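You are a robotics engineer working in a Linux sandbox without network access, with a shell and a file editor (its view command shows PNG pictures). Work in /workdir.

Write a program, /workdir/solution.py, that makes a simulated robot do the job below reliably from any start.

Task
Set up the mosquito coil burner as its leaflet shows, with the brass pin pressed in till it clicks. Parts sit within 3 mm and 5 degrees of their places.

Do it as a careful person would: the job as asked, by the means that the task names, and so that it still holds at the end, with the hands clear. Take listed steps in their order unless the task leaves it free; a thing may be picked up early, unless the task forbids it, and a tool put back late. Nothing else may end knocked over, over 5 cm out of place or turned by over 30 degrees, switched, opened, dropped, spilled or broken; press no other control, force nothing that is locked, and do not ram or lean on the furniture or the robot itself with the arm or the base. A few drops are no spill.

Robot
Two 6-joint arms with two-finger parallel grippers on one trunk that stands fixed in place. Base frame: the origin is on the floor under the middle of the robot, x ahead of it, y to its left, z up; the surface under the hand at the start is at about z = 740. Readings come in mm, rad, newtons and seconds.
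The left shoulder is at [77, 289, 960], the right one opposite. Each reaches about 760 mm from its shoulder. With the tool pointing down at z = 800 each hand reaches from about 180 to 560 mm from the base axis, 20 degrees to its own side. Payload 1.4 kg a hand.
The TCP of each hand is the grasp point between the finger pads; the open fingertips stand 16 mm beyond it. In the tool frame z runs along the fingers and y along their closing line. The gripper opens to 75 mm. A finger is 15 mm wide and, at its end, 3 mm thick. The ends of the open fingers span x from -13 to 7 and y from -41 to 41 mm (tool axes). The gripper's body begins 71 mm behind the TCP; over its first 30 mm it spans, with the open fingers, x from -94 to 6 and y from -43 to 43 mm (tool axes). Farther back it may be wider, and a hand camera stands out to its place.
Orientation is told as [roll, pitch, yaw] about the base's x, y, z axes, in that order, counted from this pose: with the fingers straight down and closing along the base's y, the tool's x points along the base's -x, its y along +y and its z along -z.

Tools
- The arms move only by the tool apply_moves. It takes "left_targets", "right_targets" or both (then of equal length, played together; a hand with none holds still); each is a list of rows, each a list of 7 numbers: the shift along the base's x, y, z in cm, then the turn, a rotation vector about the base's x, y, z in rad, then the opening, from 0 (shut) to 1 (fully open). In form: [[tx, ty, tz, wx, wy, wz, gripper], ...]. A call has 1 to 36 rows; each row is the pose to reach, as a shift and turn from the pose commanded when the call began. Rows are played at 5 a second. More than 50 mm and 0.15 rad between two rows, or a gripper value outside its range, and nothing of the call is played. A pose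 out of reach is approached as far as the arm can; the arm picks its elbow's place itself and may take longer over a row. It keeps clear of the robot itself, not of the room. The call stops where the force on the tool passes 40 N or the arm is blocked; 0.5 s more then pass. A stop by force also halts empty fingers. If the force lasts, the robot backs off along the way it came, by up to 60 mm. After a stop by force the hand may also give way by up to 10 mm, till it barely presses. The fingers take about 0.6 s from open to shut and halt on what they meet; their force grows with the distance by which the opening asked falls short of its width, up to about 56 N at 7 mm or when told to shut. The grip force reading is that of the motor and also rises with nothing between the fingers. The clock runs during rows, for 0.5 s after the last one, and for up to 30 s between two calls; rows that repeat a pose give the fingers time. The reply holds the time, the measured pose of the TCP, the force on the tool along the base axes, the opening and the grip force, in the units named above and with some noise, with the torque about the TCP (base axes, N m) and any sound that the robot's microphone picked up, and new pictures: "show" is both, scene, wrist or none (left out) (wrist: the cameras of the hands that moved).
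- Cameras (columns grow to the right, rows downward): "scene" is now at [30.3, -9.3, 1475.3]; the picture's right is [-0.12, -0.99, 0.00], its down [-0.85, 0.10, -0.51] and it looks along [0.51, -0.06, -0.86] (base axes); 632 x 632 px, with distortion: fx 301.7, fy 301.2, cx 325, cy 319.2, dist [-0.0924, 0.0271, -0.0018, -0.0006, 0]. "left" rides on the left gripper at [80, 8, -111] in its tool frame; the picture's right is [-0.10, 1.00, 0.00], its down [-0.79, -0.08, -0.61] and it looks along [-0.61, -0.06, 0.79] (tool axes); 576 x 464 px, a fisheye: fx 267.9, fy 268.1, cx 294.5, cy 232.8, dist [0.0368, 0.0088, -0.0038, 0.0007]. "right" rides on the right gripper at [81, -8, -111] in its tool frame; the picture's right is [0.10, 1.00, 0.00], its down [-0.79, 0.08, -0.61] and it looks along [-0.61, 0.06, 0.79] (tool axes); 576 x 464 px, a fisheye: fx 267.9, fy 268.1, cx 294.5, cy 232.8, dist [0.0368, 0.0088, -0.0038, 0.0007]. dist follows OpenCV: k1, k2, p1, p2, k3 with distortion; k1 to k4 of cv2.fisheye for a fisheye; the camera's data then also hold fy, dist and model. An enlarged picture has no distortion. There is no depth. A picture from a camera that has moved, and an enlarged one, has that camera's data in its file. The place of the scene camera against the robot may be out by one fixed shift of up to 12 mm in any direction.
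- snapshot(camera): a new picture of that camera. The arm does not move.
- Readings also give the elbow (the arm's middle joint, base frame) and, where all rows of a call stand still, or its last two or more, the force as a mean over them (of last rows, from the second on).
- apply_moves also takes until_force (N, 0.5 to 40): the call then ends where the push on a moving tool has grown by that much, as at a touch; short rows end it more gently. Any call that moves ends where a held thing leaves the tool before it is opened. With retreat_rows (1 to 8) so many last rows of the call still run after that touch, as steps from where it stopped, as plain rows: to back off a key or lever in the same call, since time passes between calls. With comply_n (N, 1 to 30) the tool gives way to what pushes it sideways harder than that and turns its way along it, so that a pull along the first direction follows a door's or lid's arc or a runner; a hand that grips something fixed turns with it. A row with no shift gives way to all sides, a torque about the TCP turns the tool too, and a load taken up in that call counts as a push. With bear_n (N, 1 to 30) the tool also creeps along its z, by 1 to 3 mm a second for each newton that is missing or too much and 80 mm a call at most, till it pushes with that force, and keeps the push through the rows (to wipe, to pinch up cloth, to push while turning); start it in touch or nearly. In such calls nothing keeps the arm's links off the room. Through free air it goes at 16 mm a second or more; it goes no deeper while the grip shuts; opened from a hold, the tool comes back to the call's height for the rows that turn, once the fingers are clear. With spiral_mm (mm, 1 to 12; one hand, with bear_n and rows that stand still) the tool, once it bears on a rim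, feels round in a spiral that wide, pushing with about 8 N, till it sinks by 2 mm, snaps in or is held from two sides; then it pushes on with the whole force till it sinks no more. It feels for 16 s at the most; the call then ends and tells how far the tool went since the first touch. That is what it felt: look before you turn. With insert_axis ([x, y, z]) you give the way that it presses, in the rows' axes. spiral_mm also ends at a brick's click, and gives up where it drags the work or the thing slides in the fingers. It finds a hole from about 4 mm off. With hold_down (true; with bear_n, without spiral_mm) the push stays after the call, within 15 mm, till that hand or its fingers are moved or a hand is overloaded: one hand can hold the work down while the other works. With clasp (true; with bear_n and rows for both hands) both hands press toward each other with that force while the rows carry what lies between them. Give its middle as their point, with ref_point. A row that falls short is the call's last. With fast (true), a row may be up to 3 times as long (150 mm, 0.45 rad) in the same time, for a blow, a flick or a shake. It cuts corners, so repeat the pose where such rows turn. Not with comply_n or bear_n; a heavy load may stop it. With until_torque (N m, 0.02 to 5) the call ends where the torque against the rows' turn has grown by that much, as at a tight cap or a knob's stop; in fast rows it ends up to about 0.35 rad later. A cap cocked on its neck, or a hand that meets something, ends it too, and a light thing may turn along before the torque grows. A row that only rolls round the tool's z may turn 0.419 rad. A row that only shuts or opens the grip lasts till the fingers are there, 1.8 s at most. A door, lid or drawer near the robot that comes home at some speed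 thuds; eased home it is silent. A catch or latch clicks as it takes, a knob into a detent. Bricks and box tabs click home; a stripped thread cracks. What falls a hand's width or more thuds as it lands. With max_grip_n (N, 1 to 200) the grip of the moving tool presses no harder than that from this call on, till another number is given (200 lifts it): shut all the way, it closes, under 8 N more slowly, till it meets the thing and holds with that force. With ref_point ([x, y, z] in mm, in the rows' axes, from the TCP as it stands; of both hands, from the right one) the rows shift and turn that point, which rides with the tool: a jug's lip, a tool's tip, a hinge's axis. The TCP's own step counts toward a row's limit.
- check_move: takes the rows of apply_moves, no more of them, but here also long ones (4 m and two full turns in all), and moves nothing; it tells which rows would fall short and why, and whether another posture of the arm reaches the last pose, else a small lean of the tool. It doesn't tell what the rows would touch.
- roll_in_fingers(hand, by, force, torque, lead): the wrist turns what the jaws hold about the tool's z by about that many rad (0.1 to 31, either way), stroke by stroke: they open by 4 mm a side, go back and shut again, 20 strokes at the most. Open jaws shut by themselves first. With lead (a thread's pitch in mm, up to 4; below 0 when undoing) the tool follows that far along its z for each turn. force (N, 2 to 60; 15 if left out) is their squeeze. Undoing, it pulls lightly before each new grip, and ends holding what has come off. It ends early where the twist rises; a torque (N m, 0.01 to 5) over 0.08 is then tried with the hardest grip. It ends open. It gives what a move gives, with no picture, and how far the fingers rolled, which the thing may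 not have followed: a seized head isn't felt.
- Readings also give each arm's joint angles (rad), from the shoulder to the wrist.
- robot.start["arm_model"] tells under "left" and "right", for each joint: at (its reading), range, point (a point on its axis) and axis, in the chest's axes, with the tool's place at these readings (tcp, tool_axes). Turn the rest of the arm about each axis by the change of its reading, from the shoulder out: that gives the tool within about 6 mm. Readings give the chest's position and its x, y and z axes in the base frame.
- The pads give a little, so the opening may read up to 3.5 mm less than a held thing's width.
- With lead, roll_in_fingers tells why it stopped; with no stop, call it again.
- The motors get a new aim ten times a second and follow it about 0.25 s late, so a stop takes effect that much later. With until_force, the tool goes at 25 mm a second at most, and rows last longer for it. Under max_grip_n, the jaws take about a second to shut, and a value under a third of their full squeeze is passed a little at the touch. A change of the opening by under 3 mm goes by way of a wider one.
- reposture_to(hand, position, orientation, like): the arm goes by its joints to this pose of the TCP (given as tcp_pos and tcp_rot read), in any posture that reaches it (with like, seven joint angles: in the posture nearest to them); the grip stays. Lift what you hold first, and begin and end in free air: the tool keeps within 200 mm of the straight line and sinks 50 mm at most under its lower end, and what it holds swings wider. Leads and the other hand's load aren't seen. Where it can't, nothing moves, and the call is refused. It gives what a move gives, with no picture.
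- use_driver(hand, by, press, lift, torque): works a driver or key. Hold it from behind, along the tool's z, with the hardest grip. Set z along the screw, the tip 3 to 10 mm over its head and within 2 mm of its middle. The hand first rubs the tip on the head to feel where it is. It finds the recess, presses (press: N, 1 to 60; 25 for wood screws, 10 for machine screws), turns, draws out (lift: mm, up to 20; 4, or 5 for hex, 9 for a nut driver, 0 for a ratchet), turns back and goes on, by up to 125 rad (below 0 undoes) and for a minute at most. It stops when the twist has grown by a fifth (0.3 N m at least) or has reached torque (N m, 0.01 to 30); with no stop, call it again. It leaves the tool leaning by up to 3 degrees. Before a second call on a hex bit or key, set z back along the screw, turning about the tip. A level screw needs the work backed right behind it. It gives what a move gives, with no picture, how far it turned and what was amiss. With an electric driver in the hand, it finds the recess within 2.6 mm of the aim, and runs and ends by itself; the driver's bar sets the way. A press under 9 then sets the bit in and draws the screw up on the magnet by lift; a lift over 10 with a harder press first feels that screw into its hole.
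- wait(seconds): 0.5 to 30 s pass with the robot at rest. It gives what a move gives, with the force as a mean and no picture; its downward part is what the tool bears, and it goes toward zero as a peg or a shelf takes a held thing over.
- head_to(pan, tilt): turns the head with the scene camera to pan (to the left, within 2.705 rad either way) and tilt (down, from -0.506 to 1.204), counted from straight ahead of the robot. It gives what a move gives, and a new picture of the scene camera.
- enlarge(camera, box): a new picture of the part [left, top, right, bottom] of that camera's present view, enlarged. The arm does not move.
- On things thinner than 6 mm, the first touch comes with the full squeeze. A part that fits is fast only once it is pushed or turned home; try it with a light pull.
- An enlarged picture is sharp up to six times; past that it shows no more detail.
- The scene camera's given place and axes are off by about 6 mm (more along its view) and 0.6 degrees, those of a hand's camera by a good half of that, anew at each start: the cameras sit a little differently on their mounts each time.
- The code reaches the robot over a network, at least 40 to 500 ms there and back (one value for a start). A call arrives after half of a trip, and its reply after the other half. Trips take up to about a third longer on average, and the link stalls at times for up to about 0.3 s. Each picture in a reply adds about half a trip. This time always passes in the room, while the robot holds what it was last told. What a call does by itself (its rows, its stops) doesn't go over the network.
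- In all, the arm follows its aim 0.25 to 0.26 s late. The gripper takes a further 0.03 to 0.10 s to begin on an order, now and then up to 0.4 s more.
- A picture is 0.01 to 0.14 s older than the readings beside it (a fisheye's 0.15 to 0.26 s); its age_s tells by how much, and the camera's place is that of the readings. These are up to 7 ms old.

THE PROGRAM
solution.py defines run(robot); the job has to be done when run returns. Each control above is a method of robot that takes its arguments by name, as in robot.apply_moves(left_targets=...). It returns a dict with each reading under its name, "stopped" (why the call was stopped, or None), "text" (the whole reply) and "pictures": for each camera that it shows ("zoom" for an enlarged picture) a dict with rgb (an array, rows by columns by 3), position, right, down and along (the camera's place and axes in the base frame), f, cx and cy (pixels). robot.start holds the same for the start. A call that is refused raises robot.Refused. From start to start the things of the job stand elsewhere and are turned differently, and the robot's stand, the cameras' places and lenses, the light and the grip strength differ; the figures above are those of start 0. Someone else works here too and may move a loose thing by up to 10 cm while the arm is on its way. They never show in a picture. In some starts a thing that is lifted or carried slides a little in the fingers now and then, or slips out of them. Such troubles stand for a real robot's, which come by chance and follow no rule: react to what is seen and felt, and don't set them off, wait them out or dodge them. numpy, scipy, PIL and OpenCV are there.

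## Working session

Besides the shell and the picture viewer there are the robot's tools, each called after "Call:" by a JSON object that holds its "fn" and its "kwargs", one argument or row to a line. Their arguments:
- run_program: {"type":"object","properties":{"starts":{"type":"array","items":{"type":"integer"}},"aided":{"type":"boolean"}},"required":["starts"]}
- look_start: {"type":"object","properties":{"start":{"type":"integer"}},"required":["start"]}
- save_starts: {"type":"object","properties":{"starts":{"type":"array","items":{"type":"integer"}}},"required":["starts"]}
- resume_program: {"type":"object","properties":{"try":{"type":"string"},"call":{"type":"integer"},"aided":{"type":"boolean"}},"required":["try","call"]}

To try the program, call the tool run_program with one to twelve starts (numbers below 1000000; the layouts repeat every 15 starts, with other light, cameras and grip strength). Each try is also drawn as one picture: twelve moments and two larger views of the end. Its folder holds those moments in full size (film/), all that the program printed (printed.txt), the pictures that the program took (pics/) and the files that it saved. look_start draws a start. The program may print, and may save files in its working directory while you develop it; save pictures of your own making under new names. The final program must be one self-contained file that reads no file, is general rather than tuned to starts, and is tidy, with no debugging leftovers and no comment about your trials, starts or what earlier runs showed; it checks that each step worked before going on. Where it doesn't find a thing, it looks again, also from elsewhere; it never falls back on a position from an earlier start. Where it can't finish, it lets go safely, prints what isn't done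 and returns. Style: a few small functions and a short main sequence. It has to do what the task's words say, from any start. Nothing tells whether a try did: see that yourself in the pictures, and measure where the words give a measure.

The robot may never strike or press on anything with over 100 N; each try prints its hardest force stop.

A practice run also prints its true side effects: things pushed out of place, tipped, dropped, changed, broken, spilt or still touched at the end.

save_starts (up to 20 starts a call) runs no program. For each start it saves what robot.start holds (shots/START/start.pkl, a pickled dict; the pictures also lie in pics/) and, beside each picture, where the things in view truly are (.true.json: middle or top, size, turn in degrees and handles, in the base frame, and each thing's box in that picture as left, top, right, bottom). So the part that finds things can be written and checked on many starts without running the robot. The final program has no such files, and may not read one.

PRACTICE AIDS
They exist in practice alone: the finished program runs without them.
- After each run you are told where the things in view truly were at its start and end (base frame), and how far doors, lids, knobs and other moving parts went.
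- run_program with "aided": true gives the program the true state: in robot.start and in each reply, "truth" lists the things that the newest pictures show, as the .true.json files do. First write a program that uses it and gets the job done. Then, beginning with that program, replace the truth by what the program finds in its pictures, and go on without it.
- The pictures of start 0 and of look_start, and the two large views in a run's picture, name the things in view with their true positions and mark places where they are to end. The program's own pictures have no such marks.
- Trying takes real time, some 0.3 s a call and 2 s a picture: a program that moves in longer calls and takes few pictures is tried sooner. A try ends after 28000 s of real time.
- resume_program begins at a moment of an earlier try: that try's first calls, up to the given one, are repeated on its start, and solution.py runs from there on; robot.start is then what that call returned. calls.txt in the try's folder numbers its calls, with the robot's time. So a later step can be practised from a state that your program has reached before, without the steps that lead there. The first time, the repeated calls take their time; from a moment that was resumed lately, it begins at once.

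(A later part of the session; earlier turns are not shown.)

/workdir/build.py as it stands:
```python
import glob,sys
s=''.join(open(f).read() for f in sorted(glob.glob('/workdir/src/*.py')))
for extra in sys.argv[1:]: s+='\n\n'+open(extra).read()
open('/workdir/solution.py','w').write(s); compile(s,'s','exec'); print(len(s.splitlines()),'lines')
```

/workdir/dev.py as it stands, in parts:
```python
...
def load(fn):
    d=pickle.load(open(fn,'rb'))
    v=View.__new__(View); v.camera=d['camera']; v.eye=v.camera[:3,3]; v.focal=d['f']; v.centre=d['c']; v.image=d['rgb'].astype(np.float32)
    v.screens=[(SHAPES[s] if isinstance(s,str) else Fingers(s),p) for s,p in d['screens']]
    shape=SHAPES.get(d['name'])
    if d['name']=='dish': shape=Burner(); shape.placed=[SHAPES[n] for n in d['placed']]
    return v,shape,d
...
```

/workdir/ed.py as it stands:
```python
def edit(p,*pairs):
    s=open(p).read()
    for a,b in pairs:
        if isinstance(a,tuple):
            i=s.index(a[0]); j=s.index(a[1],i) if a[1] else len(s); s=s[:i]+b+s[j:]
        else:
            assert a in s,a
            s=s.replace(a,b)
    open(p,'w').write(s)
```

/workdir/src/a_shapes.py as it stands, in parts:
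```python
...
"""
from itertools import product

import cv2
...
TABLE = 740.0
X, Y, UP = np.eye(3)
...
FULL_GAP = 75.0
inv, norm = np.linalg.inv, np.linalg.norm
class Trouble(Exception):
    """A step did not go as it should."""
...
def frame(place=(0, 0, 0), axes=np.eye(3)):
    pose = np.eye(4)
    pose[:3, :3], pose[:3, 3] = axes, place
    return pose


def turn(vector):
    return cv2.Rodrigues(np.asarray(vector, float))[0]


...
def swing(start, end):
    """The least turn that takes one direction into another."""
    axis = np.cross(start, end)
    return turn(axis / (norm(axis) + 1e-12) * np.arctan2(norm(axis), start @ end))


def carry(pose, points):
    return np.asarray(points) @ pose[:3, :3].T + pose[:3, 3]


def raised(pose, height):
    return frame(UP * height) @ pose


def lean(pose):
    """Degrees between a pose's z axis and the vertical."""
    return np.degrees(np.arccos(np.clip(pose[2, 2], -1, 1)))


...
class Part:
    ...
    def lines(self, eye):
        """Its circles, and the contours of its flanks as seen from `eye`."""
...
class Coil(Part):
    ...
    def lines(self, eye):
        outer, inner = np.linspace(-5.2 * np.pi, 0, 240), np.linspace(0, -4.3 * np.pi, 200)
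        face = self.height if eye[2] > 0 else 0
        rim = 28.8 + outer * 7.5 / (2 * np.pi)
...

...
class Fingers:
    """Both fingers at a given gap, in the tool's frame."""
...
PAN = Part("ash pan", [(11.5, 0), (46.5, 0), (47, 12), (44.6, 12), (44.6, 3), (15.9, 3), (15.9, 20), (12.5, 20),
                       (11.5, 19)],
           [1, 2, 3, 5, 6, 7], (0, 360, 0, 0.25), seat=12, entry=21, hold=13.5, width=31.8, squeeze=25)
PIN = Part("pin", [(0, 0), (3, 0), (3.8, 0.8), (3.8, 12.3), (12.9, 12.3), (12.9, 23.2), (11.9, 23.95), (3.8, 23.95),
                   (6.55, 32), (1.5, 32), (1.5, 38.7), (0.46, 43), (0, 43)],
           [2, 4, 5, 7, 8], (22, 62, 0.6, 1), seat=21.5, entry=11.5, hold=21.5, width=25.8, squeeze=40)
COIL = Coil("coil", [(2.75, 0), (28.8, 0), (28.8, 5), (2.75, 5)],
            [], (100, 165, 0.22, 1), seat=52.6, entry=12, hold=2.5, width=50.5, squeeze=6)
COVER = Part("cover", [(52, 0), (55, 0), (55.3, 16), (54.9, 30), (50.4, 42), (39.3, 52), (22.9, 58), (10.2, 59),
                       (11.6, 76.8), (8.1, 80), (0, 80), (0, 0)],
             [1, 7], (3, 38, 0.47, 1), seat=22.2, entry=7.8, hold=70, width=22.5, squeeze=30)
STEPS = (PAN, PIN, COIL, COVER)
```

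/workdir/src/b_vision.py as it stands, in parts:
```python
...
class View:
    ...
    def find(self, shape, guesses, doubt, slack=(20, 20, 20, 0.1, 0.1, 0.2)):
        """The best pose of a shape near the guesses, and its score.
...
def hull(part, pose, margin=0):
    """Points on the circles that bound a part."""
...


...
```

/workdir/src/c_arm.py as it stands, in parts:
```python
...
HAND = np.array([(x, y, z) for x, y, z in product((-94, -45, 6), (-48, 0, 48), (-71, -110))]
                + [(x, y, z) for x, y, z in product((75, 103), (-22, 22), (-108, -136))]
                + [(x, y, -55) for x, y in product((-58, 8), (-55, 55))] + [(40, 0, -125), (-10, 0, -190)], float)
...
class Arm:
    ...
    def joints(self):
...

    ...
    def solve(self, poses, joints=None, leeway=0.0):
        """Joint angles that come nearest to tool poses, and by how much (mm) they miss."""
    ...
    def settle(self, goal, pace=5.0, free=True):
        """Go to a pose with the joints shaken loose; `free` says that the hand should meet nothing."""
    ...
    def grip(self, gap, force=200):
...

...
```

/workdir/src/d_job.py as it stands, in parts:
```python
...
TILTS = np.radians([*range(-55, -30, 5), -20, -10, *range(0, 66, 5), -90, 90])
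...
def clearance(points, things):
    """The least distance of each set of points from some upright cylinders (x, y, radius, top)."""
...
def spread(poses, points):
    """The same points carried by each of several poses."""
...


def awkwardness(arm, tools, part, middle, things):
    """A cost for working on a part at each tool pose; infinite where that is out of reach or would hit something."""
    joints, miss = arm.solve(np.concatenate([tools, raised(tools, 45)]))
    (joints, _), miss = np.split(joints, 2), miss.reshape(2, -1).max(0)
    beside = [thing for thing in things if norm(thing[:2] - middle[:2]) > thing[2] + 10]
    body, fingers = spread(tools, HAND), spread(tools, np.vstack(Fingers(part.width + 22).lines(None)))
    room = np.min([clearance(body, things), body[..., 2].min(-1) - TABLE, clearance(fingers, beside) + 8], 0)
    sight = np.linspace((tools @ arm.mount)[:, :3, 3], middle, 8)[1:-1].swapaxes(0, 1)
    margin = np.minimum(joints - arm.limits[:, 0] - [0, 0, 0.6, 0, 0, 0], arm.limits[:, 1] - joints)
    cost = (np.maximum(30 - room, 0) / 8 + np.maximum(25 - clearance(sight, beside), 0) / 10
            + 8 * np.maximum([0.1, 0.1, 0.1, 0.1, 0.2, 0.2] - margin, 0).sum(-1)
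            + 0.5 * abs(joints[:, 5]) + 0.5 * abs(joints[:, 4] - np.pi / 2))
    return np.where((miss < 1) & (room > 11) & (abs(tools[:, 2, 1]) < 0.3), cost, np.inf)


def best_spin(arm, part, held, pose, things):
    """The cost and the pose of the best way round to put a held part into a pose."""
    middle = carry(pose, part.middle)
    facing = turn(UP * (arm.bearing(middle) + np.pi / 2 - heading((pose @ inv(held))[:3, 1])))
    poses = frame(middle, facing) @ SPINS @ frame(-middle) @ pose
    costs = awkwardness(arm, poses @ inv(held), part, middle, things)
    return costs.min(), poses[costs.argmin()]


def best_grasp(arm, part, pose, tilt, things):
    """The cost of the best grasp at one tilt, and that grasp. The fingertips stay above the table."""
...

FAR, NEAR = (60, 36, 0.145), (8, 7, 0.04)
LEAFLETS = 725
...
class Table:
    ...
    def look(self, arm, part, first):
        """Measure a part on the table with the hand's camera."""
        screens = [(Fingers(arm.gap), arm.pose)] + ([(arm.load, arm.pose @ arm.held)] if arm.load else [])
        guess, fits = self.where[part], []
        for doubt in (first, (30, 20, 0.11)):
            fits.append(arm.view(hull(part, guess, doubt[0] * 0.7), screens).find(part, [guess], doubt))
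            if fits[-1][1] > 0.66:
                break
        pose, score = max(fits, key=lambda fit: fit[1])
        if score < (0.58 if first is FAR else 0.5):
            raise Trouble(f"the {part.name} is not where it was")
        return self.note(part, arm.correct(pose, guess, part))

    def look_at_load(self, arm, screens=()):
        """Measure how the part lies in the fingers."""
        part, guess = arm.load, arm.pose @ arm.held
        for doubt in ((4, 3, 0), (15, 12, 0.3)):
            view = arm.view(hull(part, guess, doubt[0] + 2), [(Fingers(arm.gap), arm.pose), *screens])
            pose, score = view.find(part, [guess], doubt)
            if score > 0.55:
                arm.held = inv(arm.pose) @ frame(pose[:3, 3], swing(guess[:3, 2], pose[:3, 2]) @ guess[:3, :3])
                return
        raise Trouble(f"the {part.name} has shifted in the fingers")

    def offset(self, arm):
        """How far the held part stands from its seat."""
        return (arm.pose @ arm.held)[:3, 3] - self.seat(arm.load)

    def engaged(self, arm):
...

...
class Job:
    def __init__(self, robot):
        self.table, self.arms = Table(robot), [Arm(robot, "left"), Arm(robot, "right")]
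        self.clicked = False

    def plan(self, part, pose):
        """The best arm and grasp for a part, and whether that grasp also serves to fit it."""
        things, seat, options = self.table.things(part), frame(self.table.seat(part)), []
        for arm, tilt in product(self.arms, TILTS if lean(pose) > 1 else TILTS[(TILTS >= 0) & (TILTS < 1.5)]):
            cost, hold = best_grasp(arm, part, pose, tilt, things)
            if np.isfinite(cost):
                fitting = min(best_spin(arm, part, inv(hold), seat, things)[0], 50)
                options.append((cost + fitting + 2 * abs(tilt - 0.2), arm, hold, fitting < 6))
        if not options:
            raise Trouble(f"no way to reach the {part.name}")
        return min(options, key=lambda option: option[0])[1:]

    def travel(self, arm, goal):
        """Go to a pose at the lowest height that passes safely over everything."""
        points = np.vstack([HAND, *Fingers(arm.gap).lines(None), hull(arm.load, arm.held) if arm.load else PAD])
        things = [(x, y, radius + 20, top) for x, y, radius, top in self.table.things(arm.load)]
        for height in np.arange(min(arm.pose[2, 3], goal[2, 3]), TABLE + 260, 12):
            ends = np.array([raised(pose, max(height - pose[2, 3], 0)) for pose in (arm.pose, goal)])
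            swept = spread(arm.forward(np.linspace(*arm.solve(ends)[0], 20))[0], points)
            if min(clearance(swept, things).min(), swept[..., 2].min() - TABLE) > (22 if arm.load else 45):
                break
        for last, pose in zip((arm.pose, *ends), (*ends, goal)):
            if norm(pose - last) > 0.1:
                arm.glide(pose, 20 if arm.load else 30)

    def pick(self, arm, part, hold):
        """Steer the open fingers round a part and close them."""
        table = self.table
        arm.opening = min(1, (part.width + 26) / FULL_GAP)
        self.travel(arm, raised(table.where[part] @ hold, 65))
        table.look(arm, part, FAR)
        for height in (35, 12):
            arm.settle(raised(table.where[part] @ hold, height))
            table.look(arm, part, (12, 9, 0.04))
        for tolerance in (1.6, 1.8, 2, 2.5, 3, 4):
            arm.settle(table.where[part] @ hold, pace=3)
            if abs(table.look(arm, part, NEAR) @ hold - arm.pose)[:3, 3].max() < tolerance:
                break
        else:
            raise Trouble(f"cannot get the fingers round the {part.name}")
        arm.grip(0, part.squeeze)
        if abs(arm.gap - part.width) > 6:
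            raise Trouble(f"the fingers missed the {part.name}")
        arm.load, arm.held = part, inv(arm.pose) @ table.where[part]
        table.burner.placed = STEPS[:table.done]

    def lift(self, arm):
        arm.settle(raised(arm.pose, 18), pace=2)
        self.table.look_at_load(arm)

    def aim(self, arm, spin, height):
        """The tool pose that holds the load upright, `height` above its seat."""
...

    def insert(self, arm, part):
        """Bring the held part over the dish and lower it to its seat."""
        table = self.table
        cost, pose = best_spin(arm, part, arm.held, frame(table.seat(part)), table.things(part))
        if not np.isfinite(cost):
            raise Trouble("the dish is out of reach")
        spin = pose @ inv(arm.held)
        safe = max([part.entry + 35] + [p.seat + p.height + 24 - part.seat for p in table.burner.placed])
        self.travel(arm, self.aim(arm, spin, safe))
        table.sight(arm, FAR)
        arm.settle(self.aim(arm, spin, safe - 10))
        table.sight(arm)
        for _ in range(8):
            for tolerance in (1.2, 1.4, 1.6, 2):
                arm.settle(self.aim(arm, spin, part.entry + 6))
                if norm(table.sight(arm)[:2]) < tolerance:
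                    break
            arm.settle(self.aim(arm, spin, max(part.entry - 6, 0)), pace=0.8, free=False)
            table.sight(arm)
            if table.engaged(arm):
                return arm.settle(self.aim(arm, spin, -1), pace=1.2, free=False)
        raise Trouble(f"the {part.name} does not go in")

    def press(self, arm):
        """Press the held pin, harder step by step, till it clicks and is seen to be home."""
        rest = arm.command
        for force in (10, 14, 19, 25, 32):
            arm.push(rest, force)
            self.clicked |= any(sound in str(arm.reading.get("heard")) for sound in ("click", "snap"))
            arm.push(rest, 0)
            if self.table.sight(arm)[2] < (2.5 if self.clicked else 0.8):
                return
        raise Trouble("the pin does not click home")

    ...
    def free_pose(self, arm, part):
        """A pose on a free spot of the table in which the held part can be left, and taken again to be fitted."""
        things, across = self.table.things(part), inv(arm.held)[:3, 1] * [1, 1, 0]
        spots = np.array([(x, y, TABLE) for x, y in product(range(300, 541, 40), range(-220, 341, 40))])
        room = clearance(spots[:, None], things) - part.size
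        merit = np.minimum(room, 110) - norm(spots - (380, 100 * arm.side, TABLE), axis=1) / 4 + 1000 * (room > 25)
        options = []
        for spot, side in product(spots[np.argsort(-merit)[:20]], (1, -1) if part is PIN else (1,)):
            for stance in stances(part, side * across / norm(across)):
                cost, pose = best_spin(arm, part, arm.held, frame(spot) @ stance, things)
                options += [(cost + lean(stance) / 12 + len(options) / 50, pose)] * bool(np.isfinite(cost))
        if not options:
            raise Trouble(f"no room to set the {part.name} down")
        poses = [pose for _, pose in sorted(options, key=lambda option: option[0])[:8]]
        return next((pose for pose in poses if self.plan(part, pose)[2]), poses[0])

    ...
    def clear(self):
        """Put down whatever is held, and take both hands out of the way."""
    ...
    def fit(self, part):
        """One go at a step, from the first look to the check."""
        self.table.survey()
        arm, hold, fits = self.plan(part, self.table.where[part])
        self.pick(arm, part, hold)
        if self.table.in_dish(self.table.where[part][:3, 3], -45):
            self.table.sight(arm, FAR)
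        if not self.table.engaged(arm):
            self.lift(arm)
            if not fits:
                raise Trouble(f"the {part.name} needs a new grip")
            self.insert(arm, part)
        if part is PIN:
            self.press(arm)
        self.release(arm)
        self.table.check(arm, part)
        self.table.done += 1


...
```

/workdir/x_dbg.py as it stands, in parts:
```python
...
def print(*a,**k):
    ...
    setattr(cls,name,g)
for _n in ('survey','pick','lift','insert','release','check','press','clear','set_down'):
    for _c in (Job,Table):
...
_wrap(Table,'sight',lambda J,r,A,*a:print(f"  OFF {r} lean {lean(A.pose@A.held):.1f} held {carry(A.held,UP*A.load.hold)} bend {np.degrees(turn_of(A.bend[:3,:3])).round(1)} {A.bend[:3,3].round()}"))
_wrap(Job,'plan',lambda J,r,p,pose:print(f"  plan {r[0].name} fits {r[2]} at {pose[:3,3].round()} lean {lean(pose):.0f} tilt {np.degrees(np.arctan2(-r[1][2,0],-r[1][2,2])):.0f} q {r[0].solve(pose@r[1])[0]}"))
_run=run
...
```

```bash
cd /workdir && python3 - <<'EOF'
from ed import edit
edit('src/a_shapes.py',("width=50.5, squeeze=6)","width=50.5, squeeze=20)"))
edit('src/d_job.py',
 (("def awkwardness","def best_spin"),'''def awkwardness(arm, tools, part, middle, things):
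    """A cost for working on a part at each tool pose; infinite where that is out of reach or would hit something."""
    (joints, _), (miss, miss_above) = (np.split(both, 2) for both in arm.solve(np.vstack([tools, raised(tools, 45)])))
    beside = [thing for thing in things if norm(thing[:2] - middle[:2]) > thing[2] + 10]
    body, fingers = spread(tools, HAND), spread(tools, np.vstack(Fingers(part.width + 22).lines(None)))
    room = np.min([clearance(body, things), body[..., 2].min(-1) - TABLE, clearance(fingers, beside) + 8], 0)
    sight = np.linspace((tools @ arm.mount)[:, :3, 3], middle, 8)[1:-1].swapaxes(0, 1)
    margin = np.minimum(joints - arm.limits[:, 0], arm.limits[:, 1] - joints)
    cost = (np.maximum(30 - room, 0) / 8 + np.maximum(25 - clearance(sight, beside), 0) / 10 + miss + miss_above / 3
            + 8 * np.maximum([0.1, 0.1, 0.1, 0.1, 0.2, 0.2] - margin, 0).sum(-1) + 4 * np.maximum(1.35 - joints[:, 2], 0)
            + 0.5 * abs(joints[:, 5]) + 0.5 * abs(joints[:, 4] - np.pi / 2))
    return np.where((miss < 3) & (room > 9) & (abs(tools[:, 2, 1]) < 0.3), cost, np.inf)


'''),
 (("    def plan(","    def travel"),'''    def plan(self, part, pose, arms):
        """The best of these arms and its grasp for a part, and whether that grasp also serves to fit it."""
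        things, seat, options = self.table.things(part), frame(self.table.seat(part)), []
        tilts = TILTS[(TILTS > -0.01 - np.radians(lean(pose)) * 2) & (TILTS < (0.72 if part is COIL else 2))]
        for arm, tilt in product(arms, tilts):
            cost, hold = best_grasp(arm, part, pose, tilt, things)
            if np.isfinite(cost):
                fitting, misses = min(best_spin(arm, part, inv(hold), seat, things)[0], 8), self.misses[arm] // 2
                options.append((cost + fitting + 2 * abs(tilt - 0.2 - 0.2 * misses) + 2 * misses, arm, hold, fitting < 7))
        if not options:
            raise Trouble(f"no way to reach the {part.name}")
        return min(options, key=lambda option: option[0])[1:]

'''),
 (("    def pick(","    def lift"),'''    def approach(self, part):
        """Bring the best hand over a part, and choose the grasp by what its camera shows."""
        table = self.table
        arm, hold, fits = self.plan(part, table.where[part], self.arms)
        arm.opening = min(1, (part.width + 26) / FULL_GAP)
        self.misses[arm] += 1
        self.travel(arm, raised(table.where[part] @ hold, 65))
        pose = table.look(arm, part, FAR)
        arm, hold, fits = self.plan(part, pose, [arm])
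        self.travel(arm, raised(pose @ hold, 45), apart_from=part)
        table.look(arm, part, MIDDLING)
        return arm, hold, fits

    def pick(self, arm, part, hold):
        """Steer the open fingers round a part and close them."""
        table = self.table
        for height in (30, 12):
            arm.settle(raised(table.where[part] @ hold, height))
            table.look(arm, part, NEAR)
        for tolerance in (1.6, 1.8, 2, 2.5, 3, 4):
            arm.settle(table.where[part] @ hold, pace=3)
            if abs(table.look(arm, part, NEAR) @ hold - arm.pose)[:3, 3].max() < tolerance:
                break
        else:
            raise Trouble(f"cannot get the fingers round the {part.name}")
        arm.grip(0, part.squeeze)
        if abs(arm.gap - part.width) > 6:
            raise Trouble(f"the fingers missed the {part.name}")
        arm.load, arm.held = part, inv(arm.pose) @ table.where[part]
        table.burner.placed = STEPS[:table.done]
        self.misses.clear()

'''),
 ("def travel(self, arm, goal):","def travel(self, arm, goal, apart_from=None):"),
 ("self.table.things(arm.load)]","self.table.things(arm.load, apart_from)]"),
 ("        self.clicked = False\n","        self.clicked, self.misses = False, Counter()\n"),
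 ("FAR, NEAR = (60, 36, 0.145), (8, 7, 0.04)","FAR, MIDDLING, NEAR = (60, 36, 0.145), (25, 18, 0.11), (10, 8, 0.04)"),
 ("(first, (30, 20, 0.11))","(first, MIDDLING)"),
 (("    def insert(","    def press"),'''    def hover(self, arm, part):
        """Bring the held part over the dish, well clear of it; returns a tool pose that holds it the best way round."""
        table = self.table
        cost, pose = best_spin(arm, part, arm.held, frame(table.seat(part)), table.things(part))
        if not np.isfinite(cost):
            raise Trouble(f"the {part.name} cannot be fitted in this grip")
        spin = pose @ inv(arm.held)
        safe = max([part.entry + 30] + [p.seat + p.height + 24 - part.seat for p in table.burner.placed])
        self.travel(arm, self.aim(arm, spin, safe))
        table.sight(arm, FAR)
        arm.settle(self.aim(arm, spin, safe - 10))
        table.sight(arm)
        return spin

    def insert(self, arm, part):
        """Line the held part up with the dish and lower it to its seat."""
        table = self.table
        for _ in range(6):
            spin = self.hover(arm, part)
            for tolerance in (1.0, 1.2, 1.4, 1.6, 2):
                arm.settle(self.aim(arm, spin, part.entry + 6))
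                if norm(table.sight(arm)[:2]) < tolerance:
                    break
            for height, pace in ((max(part.entry - 6, 0), 0.8), (-1, 1.2)):
                arm.settle(self.aim(arm, spin, height), pace, free=False)
                table.sight(arm)
                if not table.engaged(arm):
                    break
            else:
                return
            self.lift(arm)
        raise Trouble(f"the {part.name} does not go in")

'''),
 ("if self.plan(part, pose)[2]), poses[0])","if self.plan(part, pose, self.arms)[2]), poses[0])"),
 ("""        arm, hold, fits = self.plan(part, self.table.where[part])
        self.pick""","""        arm, hold, fits = self.approach(part)
        self.pick"""),
 (("    def look_at_load","    def offset"),'''    def look_at_load(self, arm, screens=()):
        """Measure how the part lies in the fingers. The flat coil can't be measured once it is seen edge on."""
        part, guess = arm.load, arm.pose @ arm.held
        for doubt in ((4, 3, 0), (15, 12, 0.35)):
            view = arm.view(hull(part, guess, doubt[0] + 2), [(Fingers(arm.gap), arm.pose), *screens])
            pose, score = view.find(part, [guess], doubt)
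            if score > 0.52:
                axes = pose[:3, :3] if part is COIL else swing(guess[:3, 2], pose[:3, 2]) @ guess[:3, :3]
                arm.held = inv(arm.pose) @ frame(pose[:3, 3], axes)
                if part is not COIL or carry(inv(pose), view.eye)[2] > 25:
                    return
                break
        raise Trouble(f"the {part.name} has shifted in the fingers")

'''),
)
edit('src/a_shapes.py',("from itertools import product\n","from collections import Counter\nfrom itertools import product\n"))
edit('x_dbg.py',("lambda J,r,p,pose:print","lambda J,r,p,pose,arms:print"),("'survey','pick',","'survey','hover','pick',"))
EOF
python3 build.py x_dbg.py
cat > t17.py <<'EOF'
from dev import *
import json,time,sys
N={'burner dish':'dish','ash pan':PAN,'coil pin':PIN,'mosquito coil':COIL,'burner cover':COVER}
np.set_printoptions(precision=2)
for s in range(15):
    class R: start=pickle.load(open(f'shots/{s}/start.pkl','rb'))
    J=Job(R); T=J.table; tr={}
    for f in glob.glob(f'shots/{s}/pics/*.true.json'):
        d=json.load(open(f)); d=d if isinstance(d,list) else d.get('things',d)
        for t in d: tr[t['name']]=t
    if not all(n in tr for n in N): print(s,'missing',[n for n in N if n not in tr]); continue
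    for n,p in N.items():
        p=T.burner if p=='dish' else p; t=tr[n]
        T.where[p]=frame(t['centre'][:2]+[775.5 if p is COIL else 740],turn(UP*np.radians(t['yaw']-90)) if p is COIL else np.eye(3))
    pose=T.where[COIL]; T.coil_rest=[(*carry(pose, X * x)[:2], radius, TABLE + top) for x, radius, top in ((0, 10, 43), (0, 45, 18), (70, 50, 18))]
    out=[]
    for k,p in enumerate(STEPS):
        T.done=k; T.burner.placed=STEPS[:k]; o=f'{p.name[-4:]}'
        for off in (0,25):
            pose=frame(X*off)@T.where[p]
            try:
                t0=time.time();arm,hold,fits=J.plan(p,pose,J.arms if off==0 else [arm]); q=arm.solve(pose@hold)[0]
                o+=f" {arm.name[0]}{np.degrees(np.arctan2(np.hypot(*hold[:2,2]),-hold[2,2])):.0f}/{q[2]:.2f}{'' if fits else '!'}"
            except Trouble as e: o+=' NONE'
        out.append(o.ljust(27))
    print(s,*out,round(time.time()-t0,1))
EOF
python3 t17.py
```

```text
1015 lines
0  pan r25/1.40 r30/1.45      pin r20/2.43 r20/2.34       coil r20/1.64 r20/1.48      over l50/1.64 l50/1.49      0.5
1  pan r40/1.43 r40/1.26      pin r15/1.88 r15/1.77       coil r15/1.52 r15/1.35      over l45/1.45 l50/1.42      0.5
2  pan l15/2.08 l15/1.96      pin l20/1.35 l30/1.30       coil r40/1.34 r40/1.15      over l35/1.34 l40/1.32      0.5
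3  pan l25/2.27 l25/2.17      pin r45/1.39 r45/1.20       coil r15/1.43 r20/1.41      over r40/1.34 r50/1.38      0.5
4  pan l10/1.34 l20/1.48      pin r10/1.43 r15/1.41       coil r40/1.41 r40/1.26      over l50/1.41 l55/1.36      0.4
5  pan l30/1.35 l35/1.33      pin r15/2.48 r15/2.39       coil r20/1.35 r25/1.34      over l55/1.34 l60/1.29      0.4
6  pan l10/1.48 l15/1.47      pin r25/1.77 r25/1.62       coil r25/1.45 r25/1.31      over r55/1.28 r60/1.19      0.4
7  pan l45/0.83 l45/0.58      pin l30/1.70 l30/1.47       coil r30/1.81 r30/1.70      over l15/1.38 l20/1.37      0.6
8  pan l10/1.87 l10/1.74      pin l35/1.43 l40/1.40       coil r20/1.73 r20/1.65      over l40/1.38 l45/1.35      0.5
9  pan l20/2.40 l20/2.29      pin l45/1.01 l45/0.73       coil r35/1.78 r30/1.53      over l30/1.42 l35/1.41      0.6
10  pan l15/1.34 l20/1.32      pin r15/2.06 r15/1.95       coil r25/1.38 r30/1.37      over r45/1.34 r50/1.32      0.5
11  pan l20/2.20 l20/2.09      pin r30/1.26 r40/1.37       coil r10/1.80 r10/1.66      over l40/1.45 l45/1.43      0.5
12  pan r45/0.82 r50/0.79      pin r35/2.26 r35/2.15       coil r35/2.38 r35/2.27      over l25/1.68 l25/1.53      0.6
13  pan l10/1.38 l15/1.37      pin r30/1.40 r35/1.37       coil r20/1.76 r15/1.48      over l60/0.98 l65/0.86      0.4
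14  pan l25/1.80 l25/1.66      pin l45/1.43 l45/1.35       coil r35/1.97 r30/1.73      over r65/0.89 r65/0.60      0.4
```

```bash
cd /workdir; ls; wc -l src/*.py; cat src/a_shapes.py
```

```text
__pycache__
build.py
dev.py
ed.py
explib.py
fit0.py
lg
mont.py
pics
runs
shots
solution.py
src
start0
t1.py
t10.py
t11.py
t12.py
t13.py
t14.py
t15.py
t16.py
t17.py
t2.py
t3.py
t4.py
t5.py
t6.py
t7.py
t8.py
t9.py
tmp
x_arm.py
x_dbg.py
  165 src/a_shapes.py
  176 src/b_vision.py
  164 src/c_arm.py
  424 src/d_job.py
  929 total
"""Set up the mosquito coil burner: ash pan, brass pin, coil and cover go onto the dish in turn.

The head camera tells roughly where the parts lie. The hand's camera then fits each part's
outline, and the hand is steered by what it sees. Lengths are in mm, poses are 4 x 4 matrices.
"""
from collections import Counter
from itertools import product

import cv2
import numpy as np
from scipy.spatial.transform import Rotation

TABLE = 740.0
X, Y, UP = np.eye(3)
FINGERS_DOWN = np.diag([-1.0, 1.0, -1.0])
FULL_GAP = 75.0
inv, norm = np.linalg.inv, np.linalg.norm


class Trouble(Exception):
    """A step did not go as it should."""


# ---------------------------------------------------------------- geometry

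def frame(place=(0, 0, 0), axes=np.eye(3)):
    pose = np.eye(4)
    pose[:3, :3], pose[:3, 3] = axes, place
    return pose


def turn(vector):
    return cv2.Rodrigues(np.asarray(vector, float))[0]


def turn_of(axes):
    return Rotation.from_matrix(axes).as_rotvec()


def swing(start, end):
    """The least turn that takes one direction into another."""
    axis = np.cross(start, end)
    return turn(axis / (norm(axis) + 1e-12) * np.arctan2(norm(axis), start @ end))


def carry(pose, points):
    return np.asarray(points) @ pose[:3, :3].T + pose[:3, 3]


def raised(pose, height):
    return frame(UP * height) @ pose


def lean(pose):
    """Degrees between a pose's z axis and the vertical."""
    return np.degrees(np.arccos(np.clip(pose[2, 2], -1, 1)))


def heading(direction):
    return np.arctan2(direction[1], direction[0])


def polar(radius, angle, height):
    return np.stack(np.broadcast_arrays(radius * np.cos(angle), radius * np.sin(angle), height), -1)


def along(line, spacing=1.5):
    """Evenly spaced points on a polyline, and the line's direction at each."""
    line = np.asarray(line, float)
    run = np.r_[0, np.cumsum(norm(np.diff(line, axis=0), axis=1))]
    count = max(1, round(run[-1] / spacing))
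    marks = (np.arange(count) + 0.5) * run[-1] / count
    here, ahead = (np.stack([np.interp(marks + d, run, c) for c in line.T], 1) for d in (0, 0.01))
    return here, (ahead - here) * 100


def sampled(lines, spacing):
    return (np.vstack(column) for column in zip(*(along(line, spacing) for line in lines)))


# ---------------------------------------------------------------- shapes

class Part:
    """A round part, given by the (radius, height) corners of its section.

    `rings` are the corners that show as circles, `seat` is the height of its foot in the finished
    burner, `entry` how far above that it begins to engage, `hold` the height at which it is gripped,
    `width` its width there and `colour` its ranges of hue (degrees) and saturation.
    """

    def __init__(self, name, section, rings, colour, seat=0, entry=0, hold=0, width=0, squeeze=0):
        self.name, self.section, self.rings, self.colour = name, np.array(section, float), rings, colour
        self.seat, self.entry, self.hold, self.width, self.squeeze = seat, entry, hold, width, squeeze
        self.radius, self.height = self.section.max(0)
        self.middle = UP * self.height / 2
        self.size = np.hypot(self.radius, self.height / 2)
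        solid = np.zeros((900, 700), np.uint8)
        cv2.fillPoly(solid, [np.round(self.section * 10 + [0, 10]).astype(np.int32)], 1)
        self.solid = cv2.erode(solid, np.ones((3, 3), np.uint8)) > 0

    def contains(self, points):
        row = np.clip(points[..., 2] * 10 + 10.5, 0, 899).astype(int)
        return self.solid[row, np.minimum(np.hypot(points[..., 0], points[..., 1]) * 10 + 0.5, 699).astype(int)]

    def lines(self, eye):
        """Its circles, and the contours of its flanks as seen from `eye`."""
        (r, z), (dr, dz) = self.section.T, np.diff(self.section, axis=0).T
        grazing = np.arccos(np.clip((r[:-1] + (eye[2] - z[:-1]) * dr / (dz + 1e-9)) / norm(eye[:2]), -1, 1))
        lines = [polar(r[i], np.linspace(0, 2 * np.pi, 121), z[i]) for i in self.rings]
        for i, side in product(np.flatnonzero(dz >= 0), (-1, 1)):
            if 0 < grazing[i] < np.pi and dz[i] > 2:
                lines.append(polar(r[i:i + 2], heading(eye) + side * grazing[i], z[i:i + 2]))
            if i and i not in self.rings and dz[i - 1] >= 0 and r[i] * (grazing[i] - grazing[i - 1]) > 1:
                lines.append(polar(r[i], heading(eye) + side * np.linspace(grazing[i - 1], grazing[i], 40), z[i]))
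        return lines


class Coil(Part):
    """A flat spiral band whose outer end lies along x."""

    def lines(self, eye):
        outer, inner = np.linspace(-5.2 * np.pi, 0, 240), np.linspace(0, -4.3 * np.pi, 200)
        face = self.height if eye[2] > 0 else 0
        rim = 28.8 + outer * 7.5 / (2 * np.pi)
        return [np.vstack([polar(rim, outer, face), polar(24.3 + inner * 7.5 / (2 * np.pi), inner, face)]),
                polar(rim[-92:], outer[-92:], self.height - face)]

    def contains(self, points):
        rim = 28.6 - np.mod(-np.arctan2(points[..., 1], points[..., 0]), 2 * np.pi) * 7.5 / (2 * np.pi)
        return (np.hypot(points[..., 0], points[..., 1]) < rim) & (abs(points[..., 2] - 2.5) < 2.4)


class Fingers:
    """Both fingers at a given gap, in the tool's frame."""
    OUTLINE = np.array([(-38.7, 1.5, -21.6), (-17.3, 0.1, 2), (-4.6, 0, 15.9), (5.8, 0, 16), (6.5, 2.7, 16.1),
                        (6.5, 7.6, -11), (6.6, 13.5, -25.5)])
    middle, size = np.zeros(3), 60.0

    def __init__(self, gap):
        self.gap = gap

    def lines(self, eye):
        return [(self.OUTLINE + Y * self.gap / 2) * [1, side, 1] for side in (-1, 1)]

    def contains(self, points):
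        x, y, z = points[..., 0], abs(points[..., 1]) - self.gap / 2, points[..., 2]
        return ((z < 17) & (z > -70) & (x < 7.5) & (x > 0.91 * z - 20.5) & (y > -0.5)
                & (y < np.maximum(6.5 - 0.18 * z, 4 - 0.42 * z)))


DISH = Part("dish", [(0, 0), (57.7, 0), (60.3, 4.7), (62.4, 11.8), (63.5, 19.9), (62.8, 29), (61.8, 30), (56.7, 30),
                     (56.2, 22.2), (49.6, 22.2), (49.6, 12.2), (10.8, 12.2), (10.8, 33), (4.35, 33), (4.35, 18), (0, 18)],
            [5, 6, 7, 9, 11, 12, 13], (170, 203, 0.45, 1))
PAN = Part("ash pan", [(11.5, 0), (46.5, 0), (47, 12), (44.6, 12), (44.6, 3), (15.9, 3), (15.9, 20), (12.5, 20),
                       (11.5, 19)],
           [1, 2, 3, 5, 6, 7], (0, 360, 0, 0.25), seat=12, entry=21, hold=13.5, width=31.8, squeeze=25)
PIN = Part("pin", [(0, 0), (3, 0), (3.8, 0.8), (3.8, 12.3), (12.9, 12.3), (12.9, 23.2), (11.9, 23.95), (3.8, 23.95),
                   (6.55, 32), (1.5, 32), (1.5, 38.7), (0.46, 43), (0, 43)],
           [2, 4, 5, 7, 8], (22, 62, 0.6, 1), seat=21.5, entry=11.5, hold=21.5, width=25.8, squeeze=40)
COIL = Coil("coil", [(2.75, 0), (28.8, 0), (28.8, 5), (2.75, 5)],
            [], (100, 165, 0.22, 1), seat=52.6, entry=12, hold=2.5, width=50.5, squeeze=20)
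COVER = Part("cover", [(52, 0), (55, 0), (55.3, 16), (54.9, 30), (50.4, 42), (39.3, 52), (22.9, 58), (10.2, 59),
                       (11.6, 76.8), (8.1, 80), (0, 80), (0, 0)],
             [1, 7], (3, 38, 0.47, 1), seat=22.2, entry=7.8, hold=70, width=22.5, squeeze=30)
STEPS = (PAN, PIN, COIL, COVER)
```

```bash
cd /workdir; cat src/b_vision.py
```

```text
# ---------------------------------------------------------------- seeing

def camera_pose(picture):
    axes = np.column_stack([picture[key] for key in ("right", "down", "along")])
    return frame(picture["position"], turn(turn_of(axes)))


class View:
    """An enlarged picture, the pose of its camera, and the (shape, pose) pairs that may hide things in it."""

    def __init__(self, picture, camera, screens=()):
        self.camera, self.eye, self.screens = camera, camera[:3, 3], list(screens)
        self.focal, self.centre = picture["f"], np.array([picture["cx"], picture["cy"]])
        self.image = cv2.GaussianBlur(picture["rgb"].astype(np.float32), (0, 0), 0.9)

    def project(self, points):
        local = carry(inv(self.camera), points)
        return local[..., :2] / local[..., 2:] * self.focal + self.centre

    def ray(self, pixel):
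        return self.camera[:3, :3] @ np.r_[(pixel - self.centre) / self.focal, 1]

    def outline(self, shape, pose, spacing):
        """The visible edge points of a shape, with their directions, in its own frame."""
        points, directions = sampled(shape.lines(carry(inv(pose), self.eye)), spacing)
        pixels = self.project(carry(pose, points))
        seen = ((pixels > 4) & (pixels < len(self.image) - 5)).all(1)
        for screen, place in self.screens + [(shape, pose)] * isinstance(shape, Part):
            start = carry(inv(place) @ pose, points[seen])
            sight = carry(inv(place), self.eye) - start
            steps = np.cumsum(np.linspace(0.4, 3.4, 140))[:, None, None]
            seen[seen] = ~screen.contains(start + steps * sight / norm(sight, axis=1)[:, None]).any(0)
        return points[seen], directions[seen]

    def trace(self, pose, points, directions):
        """Pixels of edge points and the edges' normals there."""
        pixels = self.project(carry(pose, points))
        tangents = self.project(carry(pose, points + 0.01 * directions)) - pixels
        return pixels, tangents[:, ::-1] * [1, -1] / (norm(tangents, axis=1)[:, None] + 1e-12)

    def nearest_edges(self, pixels, normals, spread):
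        """How far along each normal the likeliest edge lies, and its weight."""
        offsets = np.arange(-3 * spread - 2, 3 * spread + 2.1, 0.5)
        grid = pixels[:, None] + normals[:, None] * offsets[:, None]
        strips = [(grid + side * normals[:, None, ::-1] * [1, -1]).astype(np.float32) for side in (-2, 0, 2)]
        shade = sum(cv2.remap(self.image, s, None, cv2.INTER_CUBIC, borderMode=cv2.BORDER_REPLICATE) for s in strips) / 3
        slope = norm(shade[:, 2:] - shade[:, :-2], axis=2) / (shade.mean((1, 2))[:, None] + 30)
        before, here, after = slope[:, :-2], slope[:, 1:-1], slope[:, 2:]
        place = offsets[2:-2] + 0.25 * (before - after) / np.minimum(before - 2 * here + after, -1e-9)
        weight = ((here >= before) & (here > after)) * here ** 2 / (here ** 2 + 0.05 ** 2)
        weight = weight * np.exp(-0.5 * (place / spread) ** 2)
        return place[np.arange(len(place)), weight.argmax(1)] * (weight.max(1) > 0), weight.max(1)

    def slope_maps(self, step, margin):
        """Edge strength at every `step`-th pixel, for each of twelve directions."""
        small = cv2.GaussianBlur(np.log(self.image + 25), (0, 0), 0.8 * step)[::step, ::step]
        gx, gy = cv2.Sobel(small, -1, 1, 0) / 8, cv2.Sobel(small, -1, 0, 1) / 8
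        slopes = np.array([norm(gx * np.cos(a) + gy * np.sin(a), axis=2) for a in np.arange(12) * np.pi / 12])
        slopes = np.maximum(slopes - np.roll(slopes, 6, 0), 0).astype(np.float32)
        return np.pad(slopes / (slopes + 0.04), ((0, 0), (margin, margin), (margin, margin)))

    def variants(self, shape, pose, depth, tip):
        """A pose brought up to `depth` mm nearer and farther, and tipped by up to `tip` rad."""
        middle = carry(pose, shape.middle)
        sight = middle - self.eye
        across = np.cross(sight, pose[:3, 2]) / norm(np.cross(sight, pose[:3, 2]))
        depths, tips, rolls = (np.arange(-int(limit / step), int(limit / step) + 1) * step
                               for limit, step in ((depth / norm(sight), 0.02), (tip, 0.035), (tip, 0.06)))
        return [frame(middle + d * sight, turn(t * across + r * sight / norm(sight))) @ frame(-middle) @ pose
                for d, t, r in product(depths, tips, rolls)]

    def search(self, shape, guesses, doubt):
        """Slide variants of each guess across the picture; the likeliest (pose, edges, guess) triples."""
        reach, depth, tip = doubt
        scale = self.focal / norm(carry(guesses[0], shape.middle) - self.eye)
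        step = max(2, round(scale * shape.size / 55))
        span = int(min(reach * scale, 300) / step) + 1
        maps, width, found = self.slope_maps(step, span), 2 * span + 1, []
        for guess in guesses:
            edges = self.outline(shape, guess, shape.size / 12)
            for pose in self.variants(shape, guess, depth, tip):
                pixels, normals = self.trace(pose, *edges)
                cells = np.round(np.clip(pixels, 0, len(self.image) - step) / step).astype(int)
                votes = np.zeros((width, width), np.float32)
                for (u, v), kind in zip(cells, np.round(heading(normals.T) * 12 / np.pi).astype(int) % 12):
                    votes += maps[kind, v:v + width, u:u + width]
                shift = (np.array(np.unravel_index(votes.argmax(), votes.shape))[::-1] - span) * step
                middle = carry(pose, shape.middle)
                slide = swing(middle - self.eye, self.ray(self.project(middle) + shift))
                found.append((votes.max() / (len(pixels) + 10), frame(self.eye, slide) @ frame(-self.eye) @ pose,
                              edges, guess))
        return [item[1:] for item in sorted(found, key=lambda item: -item[0])[:8]]

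    def refine(self, shape, pose, edges, spreads, slack):
        """Pull a pose onto the edges in the picture; `slack` says how freely it shifts (mm) and turns (rad).

        Returns the pose and the share of its edges that the picture bears out.
        """
        if len(edges[0]) < 15:
            return pose, 0.0
        start, stiffness = pose, np.diag(50 / np.square(slack))
        for spread in spreads:
            pixels, normals = self.trace(pose, *edges)
            miss, weight = self.nearest_edges(pixels, normals, spread)
            world, middle = carry(pose, edges[0]), carry(pose, shape.middle)
            pull = np.stack([((self.project(world + 0.01 * axis) - pixels) * normals).sum(1) * 100
                             for axis in (X, Y, UP)], 1)
            rows = np.hstack([pull, np.cross(world - middle, pull)])
            drift = np.r_[middle - carry(start, shape.middle), turn_of(pose[:3, :3] @ start[:3, :3].T)]
            trusted = rows.T * weight * 3000 / len(weight)
            step = np.linalg.solve(trusted @ rows + stiffness, trusted @ miss - stiffness @ drift)
            pose = frame(middle + step[:3], turn(step[3:])) @ frame(-middle) @ pose
        return pose, weight.mean()

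    def find(self, shape, guesses, doubt, slack=(20, 20, 20, 0.1, 0.1, 0.2)):
        """The best pose of a shape near the guesses, and its score.

        `doubt` is how far off they may be: across the view (mm), along it (mm) and in tilt (rad).
        """
        reach, depth, tip = doubt
        found = self.search(shape, guesses, doubt)
        if reach > 20:
            pose, _, guess = found[0]
            sight, before = carry(pose, shape.middle) - self.eye, carry(guess, shape.middle) - self.eye
            centred = frame(sight * norm(before) / norm(sight) - before) @ guess
            found += self.search(shape, [centred], (15, depth, tip))
        fits = [self.refine(shape, pose, edges, (5, 4, 3, 3, 2, 2, 1.5), slack) for pose, edges, _ in found]
        pose, score = max(fits, key=lambda fit: fit[1])
        for spreads in ((3, 2.5, 2, 2), (1.5,) * 5):
            pose, score = self.refine(shape, pose, self.outline(shape, pose, shape.size / 40), spreads, slack)
        return pose, score


def enlarged(robot, name, lens, camera, points, screens=()):
    """A view through the camera `name` that just takes in the given points."""
    local = carry(inv(camera), points)
    flat = local[:, :2] / np.maximum(local[:, 2:], 20)
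    low, high = np.clip(flat.min(0), -1.2, 1), np.clip(flat.max(0), -1, 1.2)
    half = max((high - low).max() / 2, 50 / lens["f"], 50 / max(local[:, 2].mean(), 100))
    corners = (low + high) / 2 + half * np.array([(-1, -1), (-1, 1), (1, -1), (1, 1)])
    if lens.get("model") == "fisheye":
        corners *= (np.arctan(norm(corners, axis=1)) / norm(corners, axis=1))[:, None]
    u, v = (corners * lens["f"] + [lens["cx"], lens["cy"]]).T
    limit = np.array(lens["rgb"].shape[1::-1])
    first = np.clip([u[:2].max(), v[::2].max()], 0, limit - 60)
    last = np.clip([u[2:].min(), v[1::2].min()], first + 60, limit)
    picture = robot.enlarge(camera=name, box=[int(edge) for edge in (*first, *last)])["pictures"]["zoom"]
    return View(picture, camera, screens)


def hull(part, pose, margin=0):
    """Points on the circles that bound a part."""
    angles = np.arange(12) * np.pi / 6
    return carry(pose, np.vstack([polar(part.radius + margin, angles, z) for z in (-margin / 2, part.height + margin / 2)]))


def patches(view, part, count=4):
    """Where patches of a part's colour and size stand alone on the table, the likeliest first."""
    grid = np.stack(np.meshgrid(np.arange(170, 820, 2.0), np.arange(-520, 520, 2.0), [TABLE + 22]), -1)[:, :, 0]
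    top = cv2.remap(view.image, view.project(grid).astype(np.float32), None, cv2.INTER_LINEAR)
    hue, saturation, _ = cv2.split(cv2.cvtColor(top / 255, cv2.COLOR_RGB2HSV))
    h0, h1, s0, s1 = part.colour
    own = np.float32((hue >= h0) & (hue <= h1) & (saturation >= s0) & (saturation <= s1))
    table = np.float32((abs(hue - 217) < 16) & (saturation > 0.25))
    distance = np.hypot(*np.mgrid[-52:53, -52:53]) * 2
    disc, ring = np.float32(distance < 0.85 * part.radius), np.float32(abs(distance - 1.25 * part.radius - 12) < 7)
    inside, beside, free = (cv2.filter2D(mask, -1, k / k.sum()) for mask, k in ((own, disc), (own, ring), (table, ring)))
    merit = (inside - beside) * (0.6 + 0.4 * free)
    found = []
    while len(found) < count and merit.max() > 0.15:
        best = np.unravel_index(merit.argmax(), merit.shape)
        found.append(grid[best])
        merit[norm(grid - grid[best], axis=2) < part.radius + 20] = 0
    return found
```

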